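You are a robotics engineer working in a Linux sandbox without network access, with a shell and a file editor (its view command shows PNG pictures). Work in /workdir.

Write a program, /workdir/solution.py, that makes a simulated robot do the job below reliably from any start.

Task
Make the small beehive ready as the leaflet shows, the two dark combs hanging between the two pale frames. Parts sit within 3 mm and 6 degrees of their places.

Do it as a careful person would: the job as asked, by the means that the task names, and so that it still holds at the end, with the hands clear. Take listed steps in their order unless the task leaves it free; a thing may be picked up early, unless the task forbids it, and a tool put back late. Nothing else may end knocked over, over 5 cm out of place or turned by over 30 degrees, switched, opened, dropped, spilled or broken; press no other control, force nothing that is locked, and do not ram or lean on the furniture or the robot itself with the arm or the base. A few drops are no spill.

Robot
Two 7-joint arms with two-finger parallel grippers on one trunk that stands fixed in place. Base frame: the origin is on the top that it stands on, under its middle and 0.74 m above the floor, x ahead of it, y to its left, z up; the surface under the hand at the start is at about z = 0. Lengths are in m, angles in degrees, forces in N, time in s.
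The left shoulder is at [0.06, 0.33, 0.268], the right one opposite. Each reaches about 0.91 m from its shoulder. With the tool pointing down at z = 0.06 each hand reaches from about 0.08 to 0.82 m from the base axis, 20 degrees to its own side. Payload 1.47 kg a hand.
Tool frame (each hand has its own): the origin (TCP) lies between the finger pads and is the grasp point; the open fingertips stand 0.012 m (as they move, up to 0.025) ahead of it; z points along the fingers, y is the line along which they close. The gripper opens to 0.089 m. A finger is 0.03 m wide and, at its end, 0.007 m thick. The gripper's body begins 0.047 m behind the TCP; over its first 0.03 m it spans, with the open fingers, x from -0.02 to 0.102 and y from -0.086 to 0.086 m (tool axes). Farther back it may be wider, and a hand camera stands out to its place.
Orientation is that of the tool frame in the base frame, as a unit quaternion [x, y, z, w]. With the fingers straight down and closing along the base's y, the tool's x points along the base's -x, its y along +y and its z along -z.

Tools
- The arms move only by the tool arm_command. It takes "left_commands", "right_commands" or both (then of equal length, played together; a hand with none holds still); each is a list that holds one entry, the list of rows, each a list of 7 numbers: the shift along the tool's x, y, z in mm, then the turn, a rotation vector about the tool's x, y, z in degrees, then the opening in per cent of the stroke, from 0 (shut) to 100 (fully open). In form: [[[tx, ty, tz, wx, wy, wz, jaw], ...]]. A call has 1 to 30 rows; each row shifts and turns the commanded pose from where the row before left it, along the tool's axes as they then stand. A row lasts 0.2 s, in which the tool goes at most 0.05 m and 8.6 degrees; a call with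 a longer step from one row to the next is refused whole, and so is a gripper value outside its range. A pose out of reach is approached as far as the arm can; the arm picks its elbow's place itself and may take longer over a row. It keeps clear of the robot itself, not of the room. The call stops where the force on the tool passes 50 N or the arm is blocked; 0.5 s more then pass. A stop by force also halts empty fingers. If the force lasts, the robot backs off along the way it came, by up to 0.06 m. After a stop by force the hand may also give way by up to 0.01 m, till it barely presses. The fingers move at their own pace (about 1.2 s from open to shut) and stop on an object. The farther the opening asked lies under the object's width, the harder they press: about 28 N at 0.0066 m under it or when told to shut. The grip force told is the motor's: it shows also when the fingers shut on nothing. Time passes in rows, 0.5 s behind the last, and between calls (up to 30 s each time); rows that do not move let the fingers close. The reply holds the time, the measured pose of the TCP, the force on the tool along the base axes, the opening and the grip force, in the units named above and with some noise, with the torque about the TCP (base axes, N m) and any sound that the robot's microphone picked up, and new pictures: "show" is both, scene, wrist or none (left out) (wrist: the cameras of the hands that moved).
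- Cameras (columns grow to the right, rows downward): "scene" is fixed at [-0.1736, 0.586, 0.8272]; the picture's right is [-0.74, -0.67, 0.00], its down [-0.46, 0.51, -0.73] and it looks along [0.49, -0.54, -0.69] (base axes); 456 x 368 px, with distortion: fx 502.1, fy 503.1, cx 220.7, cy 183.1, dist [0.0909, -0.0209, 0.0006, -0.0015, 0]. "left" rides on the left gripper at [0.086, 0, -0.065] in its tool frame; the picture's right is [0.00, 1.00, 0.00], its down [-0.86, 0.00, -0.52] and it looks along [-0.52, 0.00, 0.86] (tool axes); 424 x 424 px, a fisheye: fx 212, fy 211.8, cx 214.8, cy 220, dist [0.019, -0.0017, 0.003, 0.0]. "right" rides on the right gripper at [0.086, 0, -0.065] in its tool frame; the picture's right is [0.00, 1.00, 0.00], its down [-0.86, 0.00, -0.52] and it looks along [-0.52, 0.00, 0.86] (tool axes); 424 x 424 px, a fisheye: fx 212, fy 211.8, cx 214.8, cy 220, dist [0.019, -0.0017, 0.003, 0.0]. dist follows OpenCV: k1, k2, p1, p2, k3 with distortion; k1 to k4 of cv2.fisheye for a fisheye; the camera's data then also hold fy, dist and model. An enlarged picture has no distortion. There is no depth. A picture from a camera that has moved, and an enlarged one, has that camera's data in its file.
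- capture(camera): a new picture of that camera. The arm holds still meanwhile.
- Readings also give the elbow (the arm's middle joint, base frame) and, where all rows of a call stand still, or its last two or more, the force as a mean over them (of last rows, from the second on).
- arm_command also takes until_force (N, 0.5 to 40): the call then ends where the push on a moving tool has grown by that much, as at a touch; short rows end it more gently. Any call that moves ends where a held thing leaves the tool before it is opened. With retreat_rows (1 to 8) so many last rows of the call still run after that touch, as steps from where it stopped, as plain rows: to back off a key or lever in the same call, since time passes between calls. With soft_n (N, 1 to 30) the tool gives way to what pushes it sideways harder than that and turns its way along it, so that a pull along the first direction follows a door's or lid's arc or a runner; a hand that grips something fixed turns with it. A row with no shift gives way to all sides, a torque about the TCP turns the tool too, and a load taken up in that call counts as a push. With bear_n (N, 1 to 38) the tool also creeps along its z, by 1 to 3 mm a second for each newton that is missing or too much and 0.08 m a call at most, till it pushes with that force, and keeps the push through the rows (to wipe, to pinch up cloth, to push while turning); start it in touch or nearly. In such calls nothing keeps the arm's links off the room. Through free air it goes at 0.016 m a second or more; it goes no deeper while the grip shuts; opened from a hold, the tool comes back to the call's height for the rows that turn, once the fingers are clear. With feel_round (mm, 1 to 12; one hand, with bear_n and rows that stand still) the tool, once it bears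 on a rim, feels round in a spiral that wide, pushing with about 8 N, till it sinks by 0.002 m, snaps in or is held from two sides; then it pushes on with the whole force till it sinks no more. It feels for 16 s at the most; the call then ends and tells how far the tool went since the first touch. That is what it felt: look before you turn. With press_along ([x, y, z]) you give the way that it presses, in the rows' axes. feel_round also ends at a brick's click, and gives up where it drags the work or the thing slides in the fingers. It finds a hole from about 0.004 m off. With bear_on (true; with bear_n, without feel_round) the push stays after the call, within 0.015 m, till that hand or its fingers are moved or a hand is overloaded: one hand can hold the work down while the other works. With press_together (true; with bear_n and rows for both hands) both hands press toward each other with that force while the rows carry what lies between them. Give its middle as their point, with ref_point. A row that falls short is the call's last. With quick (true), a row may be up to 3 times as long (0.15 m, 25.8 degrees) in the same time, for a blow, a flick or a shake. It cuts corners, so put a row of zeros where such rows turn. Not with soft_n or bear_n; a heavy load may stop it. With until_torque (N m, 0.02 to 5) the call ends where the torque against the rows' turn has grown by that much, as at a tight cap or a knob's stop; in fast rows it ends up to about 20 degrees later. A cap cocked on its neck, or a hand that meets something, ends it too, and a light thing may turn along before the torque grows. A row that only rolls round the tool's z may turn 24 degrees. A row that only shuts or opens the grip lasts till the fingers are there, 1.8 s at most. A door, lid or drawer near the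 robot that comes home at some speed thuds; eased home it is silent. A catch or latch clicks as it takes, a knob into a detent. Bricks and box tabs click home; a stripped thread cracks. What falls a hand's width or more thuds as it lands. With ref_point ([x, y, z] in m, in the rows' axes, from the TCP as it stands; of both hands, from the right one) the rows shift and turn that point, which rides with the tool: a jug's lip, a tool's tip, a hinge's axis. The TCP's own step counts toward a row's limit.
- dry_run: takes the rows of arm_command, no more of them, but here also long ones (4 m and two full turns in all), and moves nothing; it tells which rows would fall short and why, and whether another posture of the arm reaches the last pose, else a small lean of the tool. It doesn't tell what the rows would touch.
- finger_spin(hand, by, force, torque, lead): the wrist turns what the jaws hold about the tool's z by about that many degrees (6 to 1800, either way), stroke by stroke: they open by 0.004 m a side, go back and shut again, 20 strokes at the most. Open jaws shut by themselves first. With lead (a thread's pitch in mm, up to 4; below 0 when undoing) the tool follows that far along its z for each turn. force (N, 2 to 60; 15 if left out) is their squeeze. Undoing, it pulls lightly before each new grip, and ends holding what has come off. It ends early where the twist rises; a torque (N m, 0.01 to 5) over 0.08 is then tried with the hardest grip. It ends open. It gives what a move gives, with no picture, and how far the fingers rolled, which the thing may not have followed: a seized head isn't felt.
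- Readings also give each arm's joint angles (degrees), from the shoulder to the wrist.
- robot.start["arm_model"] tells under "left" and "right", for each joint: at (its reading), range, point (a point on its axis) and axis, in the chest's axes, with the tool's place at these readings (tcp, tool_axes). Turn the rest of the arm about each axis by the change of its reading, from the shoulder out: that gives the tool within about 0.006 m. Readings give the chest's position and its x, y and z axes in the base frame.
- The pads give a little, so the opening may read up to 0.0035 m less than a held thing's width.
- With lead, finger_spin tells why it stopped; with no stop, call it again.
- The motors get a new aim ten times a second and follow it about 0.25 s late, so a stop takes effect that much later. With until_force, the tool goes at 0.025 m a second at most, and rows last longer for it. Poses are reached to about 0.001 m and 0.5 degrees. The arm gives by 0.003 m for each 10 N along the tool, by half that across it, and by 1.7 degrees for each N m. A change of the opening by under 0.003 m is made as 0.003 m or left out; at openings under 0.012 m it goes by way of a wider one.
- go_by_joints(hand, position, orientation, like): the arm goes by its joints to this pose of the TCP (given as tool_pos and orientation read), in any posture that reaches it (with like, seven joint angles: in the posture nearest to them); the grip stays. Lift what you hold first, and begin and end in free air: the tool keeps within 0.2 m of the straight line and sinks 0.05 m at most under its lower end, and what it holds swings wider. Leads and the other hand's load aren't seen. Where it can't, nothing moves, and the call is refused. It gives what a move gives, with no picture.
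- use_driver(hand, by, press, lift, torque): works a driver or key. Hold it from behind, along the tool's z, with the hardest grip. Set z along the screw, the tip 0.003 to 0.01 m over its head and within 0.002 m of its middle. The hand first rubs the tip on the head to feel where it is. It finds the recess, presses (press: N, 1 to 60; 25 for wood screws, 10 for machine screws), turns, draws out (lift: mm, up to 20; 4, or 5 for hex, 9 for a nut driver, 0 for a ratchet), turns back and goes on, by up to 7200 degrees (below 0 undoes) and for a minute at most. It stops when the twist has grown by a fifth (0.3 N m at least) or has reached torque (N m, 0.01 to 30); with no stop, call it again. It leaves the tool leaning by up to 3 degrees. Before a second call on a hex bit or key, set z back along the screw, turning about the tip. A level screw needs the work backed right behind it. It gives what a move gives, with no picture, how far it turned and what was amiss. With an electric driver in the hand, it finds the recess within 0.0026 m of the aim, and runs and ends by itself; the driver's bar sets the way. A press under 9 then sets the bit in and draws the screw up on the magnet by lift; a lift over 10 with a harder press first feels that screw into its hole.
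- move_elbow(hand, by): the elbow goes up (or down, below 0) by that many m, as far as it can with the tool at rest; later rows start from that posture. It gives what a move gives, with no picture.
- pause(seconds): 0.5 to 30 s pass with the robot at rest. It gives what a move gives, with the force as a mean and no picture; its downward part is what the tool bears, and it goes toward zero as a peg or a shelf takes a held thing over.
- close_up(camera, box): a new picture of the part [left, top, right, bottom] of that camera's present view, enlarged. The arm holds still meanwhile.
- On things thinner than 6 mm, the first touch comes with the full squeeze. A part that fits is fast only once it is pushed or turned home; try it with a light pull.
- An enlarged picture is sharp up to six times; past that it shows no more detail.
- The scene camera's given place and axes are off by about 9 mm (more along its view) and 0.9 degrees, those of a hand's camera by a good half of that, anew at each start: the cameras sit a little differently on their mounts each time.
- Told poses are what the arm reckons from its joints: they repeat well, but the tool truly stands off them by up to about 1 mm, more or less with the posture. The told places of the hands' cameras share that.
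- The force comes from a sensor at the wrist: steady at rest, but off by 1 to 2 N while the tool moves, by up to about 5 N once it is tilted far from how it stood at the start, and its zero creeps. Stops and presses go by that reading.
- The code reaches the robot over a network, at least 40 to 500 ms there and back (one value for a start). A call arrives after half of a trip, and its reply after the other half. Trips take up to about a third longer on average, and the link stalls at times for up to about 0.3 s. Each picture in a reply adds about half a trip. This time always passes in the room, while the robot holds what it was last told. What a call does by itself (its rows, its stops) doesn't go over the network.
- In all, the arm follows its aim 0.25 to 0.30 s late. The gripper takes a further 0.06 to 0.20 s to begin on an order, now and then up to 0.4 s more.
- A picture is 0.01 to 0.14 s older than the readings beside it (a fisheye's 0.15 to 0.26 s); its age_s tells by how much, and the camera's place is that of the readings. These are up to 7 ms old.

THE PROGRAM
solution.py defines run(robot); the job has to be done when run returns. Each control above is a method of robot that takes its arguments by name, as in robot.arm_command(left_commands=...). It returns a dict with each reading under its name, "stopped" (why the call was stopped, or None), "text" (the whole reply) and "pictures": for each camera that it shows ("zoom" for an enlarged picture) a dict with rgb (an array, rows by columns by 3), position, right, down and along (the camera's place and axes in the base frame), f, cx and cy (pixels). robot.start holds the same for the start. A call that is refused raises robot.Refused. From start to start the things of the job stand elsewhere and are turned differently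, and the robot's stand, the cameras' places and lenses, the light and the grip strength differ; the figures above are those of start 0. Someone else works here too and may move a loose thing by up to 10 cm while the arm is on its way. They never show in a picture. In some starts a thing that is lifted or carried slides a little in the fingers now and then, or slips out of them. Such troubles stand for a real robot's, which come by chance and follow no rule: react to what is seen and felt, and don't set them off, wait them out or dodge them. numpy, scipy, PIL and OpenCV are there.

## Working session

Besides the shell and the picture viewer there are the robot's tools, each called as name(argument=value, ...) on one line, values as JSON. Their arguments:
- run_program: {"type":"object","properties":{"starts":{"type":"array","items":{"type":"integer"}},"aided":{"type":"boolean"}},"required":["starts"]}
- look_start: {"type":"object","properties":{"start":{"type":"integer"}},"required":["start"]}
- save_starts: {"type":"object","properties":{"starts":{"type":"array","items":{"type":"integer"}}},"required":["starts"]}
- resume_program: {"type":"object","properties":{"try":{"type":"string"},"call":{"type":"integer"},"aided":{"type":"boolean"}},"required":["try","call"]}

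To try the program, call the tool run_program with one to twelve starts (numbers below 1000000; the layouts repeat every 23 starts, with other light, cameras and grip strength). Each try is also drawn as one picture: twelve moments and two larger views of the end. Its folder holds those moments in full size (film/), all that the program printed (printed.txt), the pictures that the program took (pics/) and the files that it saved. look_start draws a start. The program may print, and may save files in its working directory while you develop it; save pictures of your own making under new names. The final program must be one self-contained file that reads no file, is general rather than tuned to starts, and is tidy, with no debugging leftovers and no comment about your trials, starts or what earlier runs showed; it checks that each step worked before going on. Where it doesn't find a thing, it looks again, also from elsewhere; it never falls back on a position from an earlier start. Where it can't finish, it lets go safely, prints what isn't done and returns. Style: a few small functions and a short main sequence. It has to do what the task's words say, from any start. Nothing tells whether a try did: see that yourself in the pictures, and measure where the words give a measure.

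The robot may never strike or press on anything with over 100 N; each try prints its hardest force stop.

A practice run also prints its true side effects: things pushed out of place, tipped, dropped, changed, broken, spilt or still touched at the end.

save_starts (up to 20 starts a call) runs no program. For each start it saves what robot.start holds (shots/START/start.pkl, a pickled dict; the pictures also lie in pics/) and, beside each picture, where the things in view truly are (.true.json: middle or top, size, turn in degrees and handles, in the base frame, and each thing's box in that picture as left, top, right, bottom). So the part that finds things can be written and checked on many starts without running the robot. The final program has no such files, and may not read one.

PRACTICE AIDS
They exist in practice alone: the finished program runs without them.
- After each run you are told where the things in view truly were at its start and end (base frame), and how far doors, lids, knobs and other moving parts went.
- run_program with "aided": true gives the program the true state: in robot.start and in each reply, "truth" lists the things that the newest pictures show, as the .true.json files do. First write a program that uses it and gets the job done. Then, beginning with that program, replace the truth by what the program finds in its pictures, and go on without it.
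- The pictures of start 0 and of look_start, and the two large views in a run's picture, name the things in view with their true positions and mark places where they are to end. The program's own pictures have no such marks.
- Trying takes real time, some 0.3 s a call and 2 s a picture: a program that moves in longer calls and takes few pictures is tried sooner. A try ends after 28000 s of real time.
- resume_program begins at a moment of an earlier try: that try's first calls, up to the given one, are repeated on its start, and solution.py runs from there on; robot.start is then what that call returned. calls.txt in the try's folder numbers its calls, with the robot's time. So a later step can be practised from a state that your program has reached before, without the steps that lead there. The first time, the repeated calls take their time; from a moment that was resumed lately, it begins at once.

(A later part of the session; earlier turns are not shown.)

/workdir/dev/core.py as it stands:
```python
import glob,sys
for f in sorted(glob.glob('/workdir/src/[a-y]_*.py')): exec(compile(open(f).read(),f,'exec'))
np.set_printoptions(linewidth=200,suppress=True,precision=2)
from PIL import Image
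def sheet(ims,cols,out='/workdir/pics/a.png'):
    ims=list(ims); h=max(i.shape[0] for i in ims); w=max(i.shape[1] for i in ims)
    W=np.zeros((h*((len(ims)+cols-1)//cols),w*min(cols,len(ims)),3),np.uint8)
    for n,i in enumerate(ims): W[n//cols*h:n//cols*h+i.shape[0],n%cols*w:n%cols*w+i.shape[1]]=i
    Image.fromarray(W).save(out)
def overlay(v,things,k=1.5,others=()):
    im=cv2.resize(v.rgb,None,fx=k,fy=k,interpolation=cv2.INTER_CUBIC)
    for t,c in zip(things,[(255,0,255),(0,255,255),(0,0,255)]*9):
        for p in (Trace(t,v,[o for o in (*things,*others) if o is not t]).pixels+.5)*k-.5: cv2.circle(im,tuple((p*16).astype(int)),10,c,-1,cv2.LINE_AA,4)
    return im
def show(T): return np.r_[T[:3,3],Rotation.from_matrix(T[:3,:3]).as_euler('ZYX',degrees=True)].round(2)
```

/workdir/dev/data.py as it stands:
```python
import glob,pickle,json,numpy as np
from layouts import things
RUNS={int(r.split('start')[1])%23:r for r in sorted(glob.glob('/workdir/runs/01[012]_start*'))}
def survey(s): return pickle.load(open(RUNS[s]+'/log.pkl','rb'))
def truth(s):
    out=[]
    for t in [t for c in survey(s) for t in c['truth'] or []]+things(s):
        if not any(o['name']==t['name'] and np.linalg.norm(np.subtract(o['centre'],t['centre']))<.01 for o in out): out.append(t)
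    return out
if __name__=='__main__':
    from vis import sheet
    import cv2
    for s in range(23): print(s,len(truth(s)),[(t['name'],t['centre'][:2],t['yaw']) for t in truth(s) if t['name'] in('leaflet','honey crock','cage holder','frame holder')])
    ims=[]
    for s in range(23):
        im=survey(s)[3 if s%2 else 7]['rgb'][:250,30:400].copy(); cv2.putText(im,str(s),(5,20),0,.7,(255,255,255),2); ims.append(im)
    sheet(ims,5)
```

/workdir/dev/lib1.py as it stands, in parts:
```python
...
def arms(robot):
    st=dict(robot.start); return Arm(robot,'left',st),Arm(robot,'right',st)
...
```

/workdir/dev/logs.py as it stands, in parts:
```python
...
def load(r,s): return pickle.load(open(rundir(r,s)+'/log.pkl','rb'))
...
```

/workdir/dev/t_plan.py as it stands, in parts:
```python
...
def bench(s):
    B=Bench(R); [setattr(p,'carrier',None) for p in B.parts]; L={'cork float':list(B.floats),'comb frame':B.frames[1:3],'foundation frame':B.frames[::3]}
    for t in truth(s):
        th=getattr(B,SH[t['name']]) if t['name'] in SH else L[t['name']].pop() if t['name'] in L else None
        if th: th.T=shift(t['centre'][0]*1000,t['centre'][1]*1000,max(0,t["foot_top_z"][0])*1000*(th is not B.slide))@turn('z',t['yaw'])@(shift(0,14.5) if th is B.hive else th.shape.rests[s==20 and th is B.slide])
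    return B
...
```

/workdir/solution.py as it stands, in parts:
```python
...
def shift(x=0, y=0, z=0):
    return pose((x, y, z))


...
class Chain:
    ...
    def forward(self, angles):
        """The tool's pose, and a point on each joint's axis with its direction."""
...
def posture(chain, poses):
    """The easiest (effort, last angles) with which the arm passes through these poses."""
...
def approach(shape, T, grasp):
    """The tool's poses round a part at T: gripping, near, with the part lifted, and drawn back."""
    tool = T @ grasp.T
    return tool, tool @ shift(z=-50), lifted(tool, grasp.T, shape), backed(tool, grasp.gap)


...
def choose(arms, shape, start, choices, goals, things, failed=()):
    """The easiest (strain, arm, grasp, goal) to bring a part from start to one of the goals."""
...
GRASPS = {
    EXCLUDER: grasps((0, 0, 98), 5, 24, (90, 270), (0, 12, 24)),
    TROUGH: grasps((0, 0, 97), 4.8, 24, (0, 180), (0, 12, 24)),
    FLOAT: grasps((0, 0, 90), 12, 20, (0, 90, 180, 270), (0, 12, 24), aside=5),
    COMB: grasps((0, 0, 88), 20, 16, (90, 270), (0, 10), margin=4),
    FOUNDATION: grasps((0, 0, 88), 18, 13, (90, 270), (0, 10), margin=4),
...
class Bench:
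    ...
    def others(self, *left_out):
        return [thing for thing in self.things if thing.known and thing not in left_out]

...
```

```bash
cd /workdir; cat > dev/lg <<'E'
#!/bin/bash
# lg RUN START FROM TO [pattern-to-drop]
sed 's/  */ /g; s/\[ /[/g; s/ \]/]/g' /workdir/runs/$(printf %03d $1)_start$2/log.txt | awk -v a=$3 -v b=$4 '$1>=a && $1<=b' | grep -Ev "${5:-fit#}" | cut -c1-${W:-140}
E
chmod +x dev/lg; for s in 4 6 7 15 21 22; do echo "== $s"; dev/lg 22 $s 0 9999 | grep -E "SLIP|slipped" ; done; for s in 7; do dev/lg 22 $s 0 9999 | grep -B14 "slipped"; done;  dev/lg 22 21 0 9999 | grep -B8 "slipped"
```

```text
== 4
== 6
== 7
 309.7 SLIP float by [-14.4 -109.8 210.1] tilt 68 dyaw -15 z 33
 309.7 TROUBLE it slipped out of the fingers
== 15
 630.2 SLIP entrance slide by [2. 1. 2.3] tilt 84 dyaw -0 z 320
 736.0 SLIP entrance slide by [0.4 0.6 2.7] tilt 67 dyaw -0 z 156
 771.7 SLIP entrance slide by [2.2 -0.3 3.7] tilt 26 dyaw -0 z 315
 838.0 SLIP entrance slide by [-1.4 0.2 8.] tilt 6 dyaw -0 z 351
 867.5 SLIP entrance slide by [1.4 0.5 3.3] tilt 10 dyaw -0 z 348
 938.3 SLIP entrance slide by [22.7 -48.7 338.2] tilt 90 dyaw 13 z 9
 938.3 TROUBLE it slipped out of the fingers
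1121.6 SLIP crown board by [2.2 0.4 5.6] tilt 21 dyaw -0 z 253
1123.8 SLIP crown board by [2.1 0.2 2.7] tilt 33 dyaw -1 z 274
1148.1 SLIP crown board by [14.9 2.3 34.6] tilt 0 dyaw 3 z 12
1148.1 TROUBLE it slipped out of the fingers
== 21
 209.6 SLIP feeder trough by [-1.5 -0.3 6.3] tilt 0 dyaw -0 z 207
 555.3 SLIP comb by [0.9 0. 2.8] tilt 1 dyaw 0 z 201
1050.0 SLIP pale frame by [18.3 -13.5 86.1] tilt 50 dyaw -2 z 124
1050.0 TROUBLE it slipped out of the fingers
== 22
 284.7 l ar 4 [242.3 148.5 135.7 -71.4 0.4 -179.9] gap 20.3 F [-0.2 0.3 0.3] 
 286.2 l ar 4 [242.3 148.6 195.2 -71.4 0.4 -179.9] gap 20.3 F [0. 0.2 0.2] 
 287.3 done float [-0.2 0.6 1. -0.2 0.6 -0.]
 287.3 ===== float [481.3 596.6 0.1 47.6 0. 0.]
 289.9 l ar 1 [242.2 148.4 195.1 -71.4 0.4 -179.9] gap 20.3 F [-0.1 0.4 0.3] 
 293.0 l go 0 [481.8 595.4 180.3 -42.5 0.1 180.] gap 20.3 F [-0.1 0.2 0.4] [-30 8 -2 115 0 57 -75] 
 296.8 l ar 3 [483.6 597. 136.9 -39. 0.1 180.] gap 20.3 F [-0.3 0.3 0.4] 
 299.4 l ar 1 [483.2 596.6 119.5 -38.5 0.6 179.9] gap 20.3 F [-0.3 0.1 0.5] 
 301.9 l ar 9 4 [482.7 596.7 95.4 -38.5 0.6 179.9] gap 20.3 F [-0.2 0.3 0.2] 
 303.1 l ar 1 [482.5 596.5 95. -38.5 0.6 179.9] gap 11.6 F [-0.2 0.3 0.3] 
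 305.2 l ar 7 [482.6 596.2 119.3 -38.5 0.6 179.9] gap 11.6 F [-0.1 0.5 0.1] 
 308.1 l ar 11 [483.2 596. 248.4 -38.5 0.6 179.9] gap 11.6 F [-0.1 0. -0.1] 
 309.7 SLIP float by [-14.4 -109.8 210.1] tilt 68 dyaw -15 z 33
 309.7 l go 0 [454.4 389.4 290.6 -52.2 1. -179.2] gap 0.0 F [0.3 0.5 0.5] [-8 -16 0 123 -1 73 -60] STOP stopped (left hand): the held thing 
 309.7 TROUBLE it slipped out of the fingers
1037.1 l ar 1 [364.2 504.2 142.6 3.3 0.4 -179.6] gap 21.9 F [-0.2 0.2 0.1] 
1038.2 l ar 1 [365.8 504. 142.8 3.3 0.4 -179.6] gap 21.9 F [-0.3 0.1 0.] 
1040.9 l ar 9 4 [364. 503.8 118.5 3.3 0.4 -179.6] gap 21.9 F [0. 0. 0.2] 
1042.4 l ar 1 [364.1 503.9 118.7 3.4 0.3 -179.6] gap 18.1 F [-0.1 0.1 0.4] 
1044.5 l ar 6 [364.3 504. 142.1 3.4 0.4 -179.6] gap 18.1 F [-0.2 0.2 -0.3] 
1047.4 l ar 10 [364.3 504.5 254.4 3.4 0.4 -179.6] gap 18.1 F [-0.3 0. -0.2] 
1050.0 SLIP pale frame by [18.3 -13.5 86.1] tilt 50 dyaw -2 z 124
1050.0 l go 0 [428. 182. 267.3 -108.9 0.3 -179.9] gap 0.0 F [0. -0.2 0.1] [22 -15 0 126 0 69 -87] STOP stopped (left hand): the held thing l
1050.0 TROUBLE it slipped out of the fingers
```

```bash
cd /workdir; for s in 17 20; do dev/lg 22 $s 0 9999 | grep -m1 -B6 "refused"; done; echo; dev/lg 22 6 0 9999 | grep -m1 -B3 "refused"; echo; dev/lg 22 22 0 9999 | grep -m1 -B16 "refused"; echo;  dev/lg 22 15 560 700 | grep -m1 -B18 refused; echo; dev/lg 22 4 0 9999 | grep -A45 "===== entrance" | grep " go "
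```

```text
 145.2 r ar 9 4 [134.9 88.5 110.9 15.9 0.1 -180.] gap 14.0 F [0.4 0.3 -0.1] 
 146.9 r ar 1 [134.9 88.3 110.6 15.9 0. 180.] gap 4.8 F [0.5 0.5 -0.3] 
 149.3 r ar 7 [135.4 88.6 135. 15.9 0. 180.] gap 4.8 F [0.3 0.1 -0.9] 
 152.5 r ar 10 [135.7 88.3 254. 15.7 0.1 -180.] gap 4.8 F [0.3 0.3 -0.7] 
 154.8 r go 0 [188.6 184.7 419.6 19.7 -14.7 -129.8] gap 4.8 F [1.5 -1.1 0.] [79 -20 -7 126 38 30 19] 
 156.9 r go 0 [381.1 70.9 510.3 -21.6 -30.6 -102.8] gap 4.8 F [1.5 0.2 1.1] [88 -31 -22 131 73 -10 -23] 
 156.9 TROUBLE the right arm refused to move: it found no way there; nothing moved
 147.8 r ar 8 4 [288.6 171.8 111.3 -173.3 -0.3 179.8] gap 13.4 F [-0.1 -0.1 0.3] 
 149.2 r ar 1 [288.4 171.9 111.3 -172.9 -0.3 179.9] gap 4.8 F [0.1 -0.2 0.3] 
 151.6 r ar 7 [288.6 172. 135.2 -172.9 -0.3 179.7] gap 4.8 F [0.2 -0.1 -0.5] 
 154.5 r ar 10 [287.6 172.9 254.4 -172.9 -0.3 179.9] gap 4.8 F [-0.1 0.4 -0.4] 
 156.7 r go 0 [474.3 142.4 445.6 137.4 23.7 131.6] gap 4.8 F [-0.7 0.5 -1.6] [55 -1 -2 105 -38 32 -71] 
 159.7 r go 0 [419. 119.3 552.6 134.6 12.2 99.] gap 4.8 F [-0.5 0.7 -2.6] [14 -18 25 116 -76 -6 -20] 
 159.7 TROUBLE the right arm refused to move: it found no way there; nothing moved

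 584.4 ===== entrance slide [158.7 421.5 6.8 54.8 0. 71.]
 593.1 l ar 1 [268.9 162.6 212.3 -13.2 10.6 179.9] gap 69.9 F [0.4 0. -1.] 
 595.7 l go 0 [501.7 384.9 367.3 -39. -44.1 -122.5] gap 69.9 F [2.9 1.8 -1.4] [-33 -42 20 153 -71 4 46] 
 595.7 TROUBLE the left arm refused to move: it found no way there; nothing moved

 806.8 l ar 1 [228.7 453.4 119.2 -27.1 0.5 -180.] gap 18.0 F [-0.1 1.2 0.2] 
 808.7 l ar 6 [228.7 453.5 143.3 -27.1 0.5 -180.] gap 18.0 F [0.2 0.7 0.] 
 811.4 l ar 10 [228.4 453.2 255.6 -27.1 0.5 -180.] gap 18.0 F [-0.1 1. -0.4] 
 813.8 l go 0 [331.4 294. 267.4 2.3 -0.1 179.9] gap 18.0 F [0. 1.6 -0.1] [7 -41 0 146 0 76 10] 
 816.6 l ar 1 [321.6 283.9 255.1 2.3 -0.1 179.9] gap 18.0 F [-0.1 1.5 -0.2] 
 819.8 l ar 1 [322.5 284.8 255.1 2.3 -0.1 179.8] gap 18.0 F [-0.1 1. -0.2] 
 825.1 l ar 23 5 [322.5 284.6 145.2 2.3 -0.1 179.9] gap 18.0 F [-0.3 1. -0.4] 
 828.1 l ar 1 [322.2 284.5 140.3 2.7 -0.1 179.9] gap 18.0 F [0.3 1.1 -0.1] 
 830.2 l ar 7 3 [322.1 284.5 130.4 2.7 -0.1 179.9] gap 18.0 F [0.1 1.3 -0.2] 
 831.3 l ar 1 [322.2 284.5 130.5 2.7 -0.1 179.9] gap 21.6 F [0. 1.4 0.2] 
 833.0 l ar 5 [322.1 284.5 154.7 2.8 -0.3 179.8] gap 21.6 F [-0.2 1.4 0.] 
 834.5 l ar 4 [322. 285. 214.4 2.8 -0.3 179.8] gap 21.6 F [0.3 1.2 0.] 
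 835.7 done pale frame [-0.2 -1. 0.4 -0.7 -0.1 0.3]
 835.7 ===== entrance slide [153.1 266.6 3.9 90.3 0. 71.]
 845.6 l ar 1 [321.8 284.9 214.4 2.8 -0.2 179.8] gap 70.0 F [0.2 1.1 0.] 
 848.0 l go 0 [480.7 263.9 366.4 -80.6 1.9 -110.4] gap 70.0 F [0.2 1.4 0.1] [-20 -47 21 157 -73 -1 -3] 
 848.0 TROUBLE the left arm refused to move: it found no way there; nothing moved

 593.8 l ar 1 [180.3 -114.5 129.8 80.5 -0.3 -180.] gap 21.6 F [-0.5 -0.2 -0.5] 
 595.3 l ar 4 [180. -115.3 153.5 80.5 -0.3 -180.] gap 21.6 F [-0.1 -0.3 -0.4] 
 597.0 l ar 4 [179.9 -115.2 213.6 80.5 -0.3 179.9] gap 21.6 F [-0.4 -0.1 -0.4] 
 598.2 done pale frame [0.9 -0.2 0.6 0.2 -0.1 0.6]
 598.2 ===== entrance slide [247.1 325. 4. -85.1 0. 71.]
 601.4 l ar 1 [179.8 -115.2 213.3 80.5 -0.3 -180.] gap 59.5 F [-0.4 -0.1 -0.4] 
 603.8 l go 0 [290.2 -173.9 349.9 40.7 32.1 146.2] gap 59.5 F [-0.6 0.3 -0.2] [69 -11 -7 126 38 28 85] 
 606.9 l go 0 [481.8 -11.8 417.3 42.8 7. 111.8] gap 59.5 F [-0.9 0.5 -0.7] [76 -21 -26 132 75 -5 14] 
 609.2 l go 0 [481.2 235.8 276.2 52.3 -22. 140.] gap 59.5 F [-1. 0.3 -1.] [81 -31 -44 138 113 -38 -56] 
 611.4 l go 0 [243.7 324.1 178.2 5. 11.8 -179.9] gap 59.5 F [-0.2 -0.3 -0.1] [89 -43 -63 144 149 -72 -125] 
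 614.9 l ar 6 [221.5 323.2 68.3 4.9 11.9 179.5] gap 59.5 F [-0.2 -0.4 0.4] 
 617.5 l ar 1 [219. 322.4 52. 4.9 11.9 179.5] gap 59.5 F [-0.4 -0.3 -0.2] 
 620.0 l ar 8 4 [214.1 321.4 29.3 4.9 11.9 179.5] gap 59.5 F [-0.4 -0.3 0.] 
 621.9 l ar 1 [214.1 321.5 29.4 4.9 11.9 179.5] gap 50.1 F [-0.2 -0.3 0.3] 
 624.1 l ar 7 [214. 321.8 54.3 4.9 11.9 179.5] gap 50.1 F [-0.1 -0.4 -0.3] 
 627.0 l ar 11 [214.5 321.9 183.6 4.9 11.9 179.5] gap 50.1 F [-0.1 -0.2 -0.3] 
 630.2 SLIP entrance slide by [2. 1. 2.3] tilt 84 dyaw -0 z 320
 630.2 l go 0 [504.8 207.5 332.1 64.8 4.6 118.2] gap 50.1 F [-0.7 0.1 -1.6] [57 -33 -27 144 101 -12 -16] 
 630.2 TROUBLE the left arm refused to move: it found no way there; nothing moved

 496.2 l go 0 [427.2 407.2 180.2 28.1 24. 180.] gap 60.1 F [0.1 -0.5 -0.3] [-10 4 -5 119 6 81 11] 
 516.0 l go 0 [379.7 24.2 279.6 89.9 47.6 179.7] gap 50.0 F [0.2 0.4 -0.5] [27 -21 1 142 58 50 82] 
 520.3 r go 0 [473.2 -470.7 366.7 51.1 -27. -179.9] gap 19.6 F [-0.7 -0.4 0.1] [-26 -13 -6 112 26 78 -88] 
 522.8 r go 0 [380.5 -83.1 329.1 90.6 -47.4 179.5] gap 19.6 F [-0.6 -0.4 0.1] [18 -28 -1 139 51 64 -95] 
 538.5 l go 0 [471.5 472.7 366.9 39.8 -0.8 154.9] gap 60.1 F [-0.2 0. 0.] [-27 -14 -4 113 24 77 4] 
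 541.7 l go 0 [150.7 799.3 399.8 -0.1 -0.1 -179.8] gap 60.1 F [0. -0.3 0.] [-65 2 -14 87 0 91 -80] 
 546.2 r go 0 [205.7 206. 236.4 -3.9 -0.2 -180.] gap 14.0 F [0.1 -0.5 0.2] [72 16 3 95 -1 69 80] 
 576.4 r go 0 [496.8 -12.7 236.5 -3.1 -0.2 179.5] gap 20.0 F [0.2 -0.5 0.3] [34 13 2 99 -1 68 40] 
 578.8 r go 0 [586.3 -350.5 290.5 -2.1 -0.1 179.5] gap 20.0 F [-0.3 0. 0.7] [-1 9 -1 95 0 75 0] 
 582.0 r go 0 [150.6 -800.1 399.3 0. 0.2 -179.8] gap 20.0 F [0.1 0.2 0.6] [-70 2 -9 86 0 92 -79] 
 586.8 l go 0 [552.6 329.5 288.5 3.7 -0.1 -179.8] gap 23.9 F [-0.3 -0.1 0.3] [3 3 -3 104 0 73 4] 
 589.4 l go 0 [147.4 -134.5 179.3 7.5 0.1 -179.9] gap 23.9 F [0.1 -0.3 0.3] [76 4 3 121 0 56 87] 
```

```bash
cd /workdir/dev; grep -n "go_by" ../runs/022_start17/calls.txt | awk -F'[: ]' '$3>152 && $3<160'; cat > p1.py <<'E'
from t_plan import *
L=pickle.load(open('/workdir/runs/022_start17/log.pkl','rb'))
B=bench(17); c=B.arms[1].chain; p=B.excluder
goals=[p.base.T@q for q in p.places]
cost,a,g,goal=choose(B.arms,p.shape,p.T,GRASPS[p.shape],goals,B.others(p)); print(cost,a.name)
P=approach(p.shape,goal,g); e=posture(c,[P[0],P[3],shift(10,10,12)@P[2]])[1]; print(np.degrees(e).round(),show(P[2]))
A=np.radians([88,-31,-22,131,73,-10,-23])
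st=[]
for q in np.linspace(A,e,5)[1:]:
    T=c.forward(q)[0]; st.append(((T[:3,3]/1000).round(5).tolist(),Rotation.from_matrix(T[:3,:3]).as_quat().round(5).tolist(),np.degrees(q).round(1).tolist())); print(st[-1][0],st[-1][2])
open('/workdir/solution.py','w').write('''
import numpy as np
ST=%r
def run(robot):
    for i in (1,0,1,2,3):
        p,o,l=ST[i]
        try:
            r=robot.go_by_joints(hand="right",position=p,orientation=o,like=l); print(i,l,r["right_joint angles"],r["stopped"])
        except robot.Refused as e: print(i,l,e)
'''%st)
E
OMP_NUM_THREADS=1 python3 p1.py
```

```text
67:67 154.8 s go_by_joints
68:68 156.9 s go_by_joints
25.0 right
[  95.  -51.  -43.  139.  148.  -84. -111.] [ 240.5  -301.    253.61    0.      0.    180.  ]
[0.44589, -0.04428, 0.46221] [89.8, -36.0, -27.2, 133.1, 91.7, -28.5, -45.0]
[0.43727, -0.14926, 0.37304] [91.6, -41.0, -32.3, 135.1, 110.5, -47.0, -67.1]
[0.36158, -0.23133, 0.29374] [93.4, -46.0, -37.5, 137.2, 129.2, -65.5, -89.1]
[0.25044, -0.29086, 0.26546] [95.2, -51.0, -42.7, 139.3, 148.0, -84.0, -111.2]
```

resume_program(try="022_start17", call=68)

```text
start 17: the program ran to its end; ended at 165 s after 5 calls; force stops 0; side effects: hive excluder is still touched; picture: runs/023_start17/film.png
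truly, at the start (base frame, m): hive box middle [0.226, -0.253, 0.06], turned -90.0 degrees; foundation frame middle [0.171, -0.035, 0.062], turned -74.0 degrees; comb frame middle [0.149, 0.042, 0.062], turned -74.0 degrees; comb frame middle [0.182, -0.073, 0.062], turned -74.0 degrees; foundation frame middle [0.16, 0.004, 0.062], turned -74.0 degrees; queen excluder middle [0.135, 0.088, 0.061], turned -74.0 degrees; entrance slide middle [0.137, 0.183, 0.005], turned -138.0 degrees; feeder trough middle [0.445, -0.258, 0.049], turned 126.0 degrees; cork float middle [0.41, -0.085, 0.045], turned -148.0 degrees; cork float middle [0.319, 0.093, 0.045], turned 50.0 degrees; crown board middle [0.174, -0.48, 0.012], turned -172.0 degrees; queen cage middle [0.155, -0.616, 0.027], turned -17.0 degrees; feed bung middle [0.264, -0.767, 0.01], turned -128.0 degrees; hive roof middle [0.42, -0.596, 0.029], turned 84.0 degrees; cage holder middle [0.232, -0.695, 0.025], turned -90.0 degrees; leaflet middle [0.621, -0.192, 0.133], turned -92.0 degrees
truly, at the end (base frame, m): hive box middle [0.226, -0.253, 0.06], turned -90.0 degrees; foundation frame middle [0.171, -0.035, 0.062], turned -74.0 degrees; comb frame middle [0.149, 0.042, 0.062], turned -74.0 degrees; comb frame middle [0.182, -0.073, 0.062], turned -74.0 degrees; foundation frame middle [0.16, 0.004, 0.062], turned -74.0 degrees; queen excluder middle [0.25, -0.291, 0.216], turned -90.0 degrees; entrance slide middle [0.137, 0.183, 0.005], turned -138.0 degrees; feeder trough middle [0.445, -0.258, 0.049], turned 126.0 degrees; cork float middle [0.41, -0.085, 0.045], turned -148.0 degrees; cork float middle [0.319, 0.093, 0.045], turned 50.0 degrees; crown board middle [0.174, -0.48, 0.012], turned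 -172.0 degrees; queen cage middle [0.155, -0.616, 0.027], turned -17.0 degrees; feed bung middle [0.264, -0.767, 0.01], turned -128.0 degrees; hive roof middle [0.42, -0.596, 0.029], turned 84.0 degrees; frame holder middle [0.154, 0.023, 0.051], turned -74.0 degrees; leaflet middle [0.621, -0.192, 0.133], turned -92.0 degrees
1 [91.6, -41.0, -32.3, 135.1, 110.5, -47.0, -67.1] it found no way there; nothing moved
0 [89.8, -36.0, -27.2, 133.1, 91.7, -28.5, -45.0] [86.2, -35.0, -25.0, 132.9, 93.4, -26.3, -45.8] None
1 [91.6, -41.0, -32.3, 135.1, 110.5, -47.0, -67.1] [91.8, -41.1, -32.5, 135.0, 110.7, -47.1, -67.5] None
2 [93.4, -46.0, -37.5, 137.2, 129.2, -65.5, -89.1] [92.1, -45.2, -37.0, 137.1, 130.1, -64.7, -90.1] None
3 [95.2, -51.0, -42.7, 139.3, 148.0, -84.0, -111.2] [94.3, -50.5, -42.5, 139.1, 148.5, -83.6, -112.2] None
```

```bash
cd /workdir; ls; ls src dev; wc -l src/*; cat src/a_geometry.py
```

```text
dev
old
pics
runs
shots
solution.py
src
start0
dev:
build.py
calib0.py
calib1.py
calib2.py
calib3.py
cmp.py
col.py
core.py
data.py
debug_tail.py
dims.py
dump.py
layouts.py
lg
lib0.py
lib1.py
logs.py
m_grip.py
m_hive.py
m_left.py
m_right.py
mont.py
p1.py
rep.py
summ.py
sv.py
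t1.py
t2.py
t_all.py
t_cal.py
t_crown.py
t_det.py
t_ik.py
t_ik2.py
t_ik3.py
t_plan.py
t_rel.py
t_sl2.py
t_sl3.py
t_slide.py
t_slip.py
t_top.py
vis.py

src:
a_geometry.py
b_models.py
c_vision.py
d_arm.py
e_plan.py
f_job.py
  161 src/a_geometry.py
   86 src/b_models.py
  323 src/c_vision.py
  152 src/d_arm.py
  209 src/e_plan.py
  399 src/f_job.py
 1330 total
"""Assemble the small beehive in the order of its leaflet.

Every thing is a small solid model. It is found by its colours in the hand cameras' pictures
and then fitted to their edges. Lengths are in mm, angles in degrees, poses are 4 x 4 matrices.
"""
from contextlib import suppress
from functools import cached_property, lru_cache
from itertools import cycle, permutations, product

import cv2
import numpy as np
from scipy.optimize import least_squares
from scipy.spatial.transform import Rotation

inv = np.linalg.inv
norm = np.linalg.norm


# ---------------------------------------------------------------- geometry

def pose(position=(0, 0, 0), axes=np.eye(3)):
    T = np.tile(np.eye(4), (*np.shape(position)[:-1], 1, 1))
    T[..., :3, :3], T[..., :3, 3] = axes, position
    return T


def shift(x=0, y=0, z=0):
    return pose((x, y, z))


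def twist(step):
    """The pose of a shift and a rotation vector."""
    return pose(step[..., :3], Rotation.from_rotvec(step[..., 3:], degrees=True).as_matrix())


def turn(axis, angle):
    return twist(angle * np.eye(6)[3 + "xyz".index(axis)])


def between(A, B):
    """The shift and the rotation vector that lead from A to B, in A's axes."""
    T = inv(A) @ B
    return np.r_[T[:3, 3], Rotation.from_matrix(T[:3, :3]).as_rotvec(degrees=True)]


def wrap(angle, period):
    return (angle + period / 2) % period - period / 2


def apply(T, points):
    return np.asarray(points) @ T[:3, :3].T + T[:3, 3]


def box(x, y, z, colour=None, edges="tbs", T=np.eye(4)):
    """A block between limits (one number means plus and minus). Of its top, bottom and side
    edges those named show in pictures; colour is that of its top."""
    (x0, x1), (y0, y1) = (sorted(v) if np.ndim(v) else (-v, v) for v in (x, y))
    return np.array([[x0, y0], [x1, y0], [x1, y1], [x0, y1]], float), z, colour, edges, T


def disc(radius, z, colour=None, edges="tbs", x=0, y=0):
    angles = np.linspace(0, 2 * np.pi, 20, endpoint=False)
    return np.c_[np.cos(angles), np.sin(angles)] * radius + (x, y), z, colour, edges, np.eye(4)


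class Shape:
    """A set of upright prisms: their planes, and points along their edges. It looks the same
    when turned by period, lies in one of the poses rests, and shows patches from above."""

    def __init__(self, *solids, density=2, period=360, rests=(np.eye(4),), patches=None):
        self.solids, self.period, self.rests, self.patches = solids, period, rests, {}
        for outline, (_, top), colour, _, _ in patches or solids:
            if colour:
                self.patches.setdefault((colour, top), []).append(outline)
        planes, samples = [], []
        up = np.array([0, 0, 1.0])
        for outline, (z0, z1), _, edges, T in solids:
            R = T[:3, :3]
            low, high = (np.c_[outline, np.full(len(outline), z)] for z in (z0, z1))
            sides = np.roll(low, -1, 0) - low
            normals = np.cross(sides, up) / norm(sides, axis=1)[:, None]
            planes.append(np.r_[np.c_[normals, -(normals * low).sum(1)],
                                [[*up, -z1], [*-up, z0]]] @ inv(T))
            for i, normal in enumerate(normals):
                for kind, first, way, other in (("t", high[i], sides[i], up),
                                                ("b", low[i], sides[i], -up),
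                                                ("s", low[i], high[i] - low[i], normals[i - 1])):
                    count = max(1, round(density * np.sqrt(norm(way))))
                    samples += [[*apply(T, first + way * (k + 0.5) / count), *R @ way / norm(way),
                                 *R @ normal, *R @ other, kind in edges] for k in range(count)]
        self.first = np.cumsum([0] + [len(p) for p in planes[:-1]])
        self.planes = np.concatenate(planes)
        self.points, self.ways, self.left, self.right, shown = np.split(np.array(samples),
                                                                        [3, 6, 9, 12], axis=1)
        self.shown = shown[:, 0] > 0
        self.low, self.high = self.points.min(0), self.points.max(0)
        self.middle = (self.low + self.high) / 2
        self.radius = norm(self.high - self.middle)

    def heights(self, points):
        return points @ self.planes[:, :3].T + self.planes[:, 3]

    def distance(self, points):
        """About how far each point lies outside."""
        return np.maximum.reduceat(self.heights(points), self.first, axis=1).min(1)

    def hides(self, eye, points):
        """Which points the shape hides from the eye."""
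        here, there = self.heights(points) + 0.2, self.heights(eye) + 0.2
        part = here / (here - there + 1e-9)
        enter = np.maximum.reduceat(np.where(here > there, part, 0), self.first, axis=1)
        leave = np.minimum.reduceat(np.where(here <= there, part, 1), self.first, axis=1)
        return (np.maximum(enter, 0) < leave).any(1)

    def facing(self, eye):
        """The edge points that face the eye; of round sides only the outline."""
        left, right = (((eye - self.points) * n).sum(1) > 0 for n in (self.left, self.right))
        sharp = (self.left * self.right).sum(1) < 0.5
        return np.flatnonzero(self.shown & np.where(sharp, left | right, left != right))


class Thing:
    """A shape at a pose. It moves with its carrier, if it has one."""

    def __init__(self, name, shape, local=None, carrier=None):
        self.name, self.shape, self.local, self.carrier = name, shape, local, carrier

    @property
    def T(self):
        return self.carrier.T @ self.local if self.carrier else self.local

    @T.setter
    def T(self, T):
        self.local = inv(self.carrier.T) @ T if self.carrier else T

    @property
    def known(self):
        return self.local is not None and getattr(self.carrier, "known", True)

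    def rest_on(self, carrier):
        T, self.carrier = self.T, carrier
        self.T = T

    @property
    def middle(self):
        return apply(self.T, self.shape.middle)

    @property
    def points(self):
        return apply(self.T, self.shape.points)

    def hides(self, eye, points):
        back = inv(self.T)
        return self.shape.hides(apply(back, eye), apply(back, points))

    def distance(self, points):
        return self.shape.distance(apply(inv(self.T), points))

    def distance_to_box(self, points):
        local = apply(inv(self.T), points)
        return np.maximum(local - self.shape.high, self.shape.low - local).max(1)
```

```bash
cd /workdir; cat src/b_models.py
```

```text
# ---------------------------------------------------------------- the things

SIDES = (1, -1)
ROUND = 18      # the period of round things
FRAME_PLACES = (23, -13, -49, -85)
HOLDER_PLACES = (100, 60, 20, -20)

HIVE = Shape(
    *[solid for s in SIDES for solid in (
        box(123, (s * 62.2, s * 68), (12.5, 120), "green"),
        box((s * 117.3, s * 123), 62.2, (12.5, 120), "green"),
        box((s * 107.2, s * 117.3), 58.1, (12, 112)),
        box(117.3, (s * 58.1, s * 62.2), (12, 112)),
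        box(107.2, (s * 52.2, s * 58.1), (12, 100.5)),
        *[box(x, (s * 52.3, s * 57.7), (100.5, 106.8))
          for x in ((33.3, 107), (-2.7, 12.5), (-38.7, -23.5), (-74.7, -59.5), (-107, -95.5))],
        *[box(x, (s * 46.5, s * 52.2), (12, 99.5)) for x in ((39.9, 44.7), (51.3, 56.1))],
        box((-40 + s * 26.3, -40 + s * 32), (-76.5, -68), (11.5, 49.5)),
        box((-40 + s * 19.1, -40 + s * 26.3), (-76.5, -73.7), (11.5, 49.5)))],
    box(123, 68, (0, 12.5), edges="s"),
    box((-80, 0), (-97, -68), (0, 11.5)), density=1.5)

HOLDER = Shape(
    box(120, 63.7, (0, 12)),
    *[solid for s in SIDES for solid in (
        box((-44, 120), (s * 50.5, s * 62), (86, 96)),
        *[box((x - 5, x + 5), (s * 50.5, s * 62), (12, 86), edges="") for x in (-39, 115)],
        *[box((x - 3, x + 3), (s * 50.5, s * 63), (96, 101), edges="") for x in (-40, 0, 40, 80)],
        *[box((x + s * 3.6, x + s * 8.3), 19.7, (12, 34)) for x in (-104.8, -67.5)])], density=1.5)
COMB, FOUNDATION = (Shape(box(8.9, 56.5, (77.8, 88), colour), box(8, 48, (0, 77.8)), period=180)
                    for colour in ("comb", "pale"))
EXCLUDER = Shape(box(2.5, 43.7, (0, 98), "metal", "t"), *[box(2.5, (s * 44.2, s * 51), (0, 98)) for s in SIDES], period=180)
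TROUGH = Shape(
    *[solid for s in SIDES for solid in (
        box((s * 21.1, s * 23.4), 50, (0, 69.5)),
        box(21.1, (s * 47.7, s * 50), (0, 69.5), edges="t"))],
    box(20.5, 2.4, (2, 97)), box(23.4, 50, (0, 2.3), edges="b"),
    period=180, patches=[box(19, (s * 5, s * 45), (0, 66), "shade") for s in SIDES])
FLOAT = Shape(box(18.9, 18.9, (0, 9.8), "cork"), disc(6, (9.8, 89)), disc(5, (89, 90), "cork", "t"), period=90)
ON_KNOB = shift(z=5) @ turn("x", 71) @ shift(0, 9, -30)
ON_LEDGE = shift(z=17) @ turn("x", 88) @ shift(z=-30)
SLIDE = Shape(box(25, (-4, 0), (0, 60)), box(7, (-18, -4), (40, 60)),
              rests=(ON_KNOB, ON_LEDGE), patches=[box(25, 28, (0, 13), "yellow")])
CROWN = Shape(box(116, 61, (0, 8), "pale"), box((9.7, 25.3), 39.7, (8, 23)),
              disc(14, (8, 8.01), edges="t", x=81.6), disc(8, (8, 8.01), edges="t", x=-30.8))
BUNG = Shape(disc(12.5, (0, 5.5)), disc(18, (5.5, 17.7)), disc(16, (17.7, 20), "cork", "t"), density=1, period=ROUND)
CAGE = Shape(disc(7, (0, 38)), disc(12, (38, 52)), disc(10, (52, 54), "yellow", "t"), density=1, period=ROUND)
ROOF = Shape(box(135, 80, (35, 37), "metal"), box(133, 78, (0, 35)), box(59, 9.5, (37, 57), "red"),
             period=180)
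CAGE_STAND = Shape(box(18, 52, (0, 8), "pale cork"), disc(12, (8, 50), y=-35))
LEAFLET = Shape(
    box(210, (0, 3), (0, 297), T=shift(y=-96) @ turn("x", -27)),
    box(210, (3, 40), (0, 297), edges="", T=shift(y=-96) @ turn("x", -27)),
    box(210, (0, 96), (0, 150), edges=""), density=1.5,
    patches=[box(210, (-96, -90), (0, 6), "paper"),
             *[box((s * 202, s * 210), (z / 2 - 116, z / 2 - 76), (0, z), "paper") for s in SIDES for z in (45, 120)]])
STAND = Shape(*[disc(radius, z, x=60, y=330 * s) for s in SIDES for radius, z in ((64, (0, 180)), (75, (180, 340)))],
              disc(52, (0, 70)), box((-120, 64), 34, (0, 105)), box((-80, 20), 20, (105, 350)), density=0.7)
RESTING_ARM = Shape(disc(110, (150, 640), x=24), density=0.5)     # the room that the other arm keeps from it


def stocked_holder(places, with_excluder):
    """The holder with frames at these places."""
    return Shape(*HOLDER.solids, *[box((-70, -65), 51, (12, 110))] * with_excluder,
                 *[box((x - 9.5, x + 9.5), 57, (96, 106), "comb pale") for x in places],
                 *[box((x - 4, x + 4), 48, (18, 96), edges="") for x in places], density=1.5)


def fingertip(gap):
    """How far the fingertips stand ahead of the tool's origin."""
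    return np.sqrt(55 ** 2 - (gap / 2 - 9) ** 2) - 30


@lru_cache(maxsize=None)
def fingers_shape(gap):
    tip, half = fingertip(gap), gap / 2
    return Shape(*[solid for s in SIDES for solid in (
        box(15, (s * half, s * (half + 7)), (tip - 40, tip)),
        box(8, (s * half, s * (half + 14)), (tip - 42, tip - 9)),
        box(15, (s * half, s * (half + 30)), (-47, tip - 42)),
        box(15, (s * half, s * (half + 52)), (-75, tip - 58)))], box((-20, 30), 50, (-100, -47)), density=1)


WRIST = Shape(box(37, 50, (-150, -100)), box((-56, -30), 17, (-122, -80)), disc(46, (-300, -150)),
              box((30, 115), 15, (-125, -90)), box((76, 115), 15, (-100, -62)), density=0.8)
```

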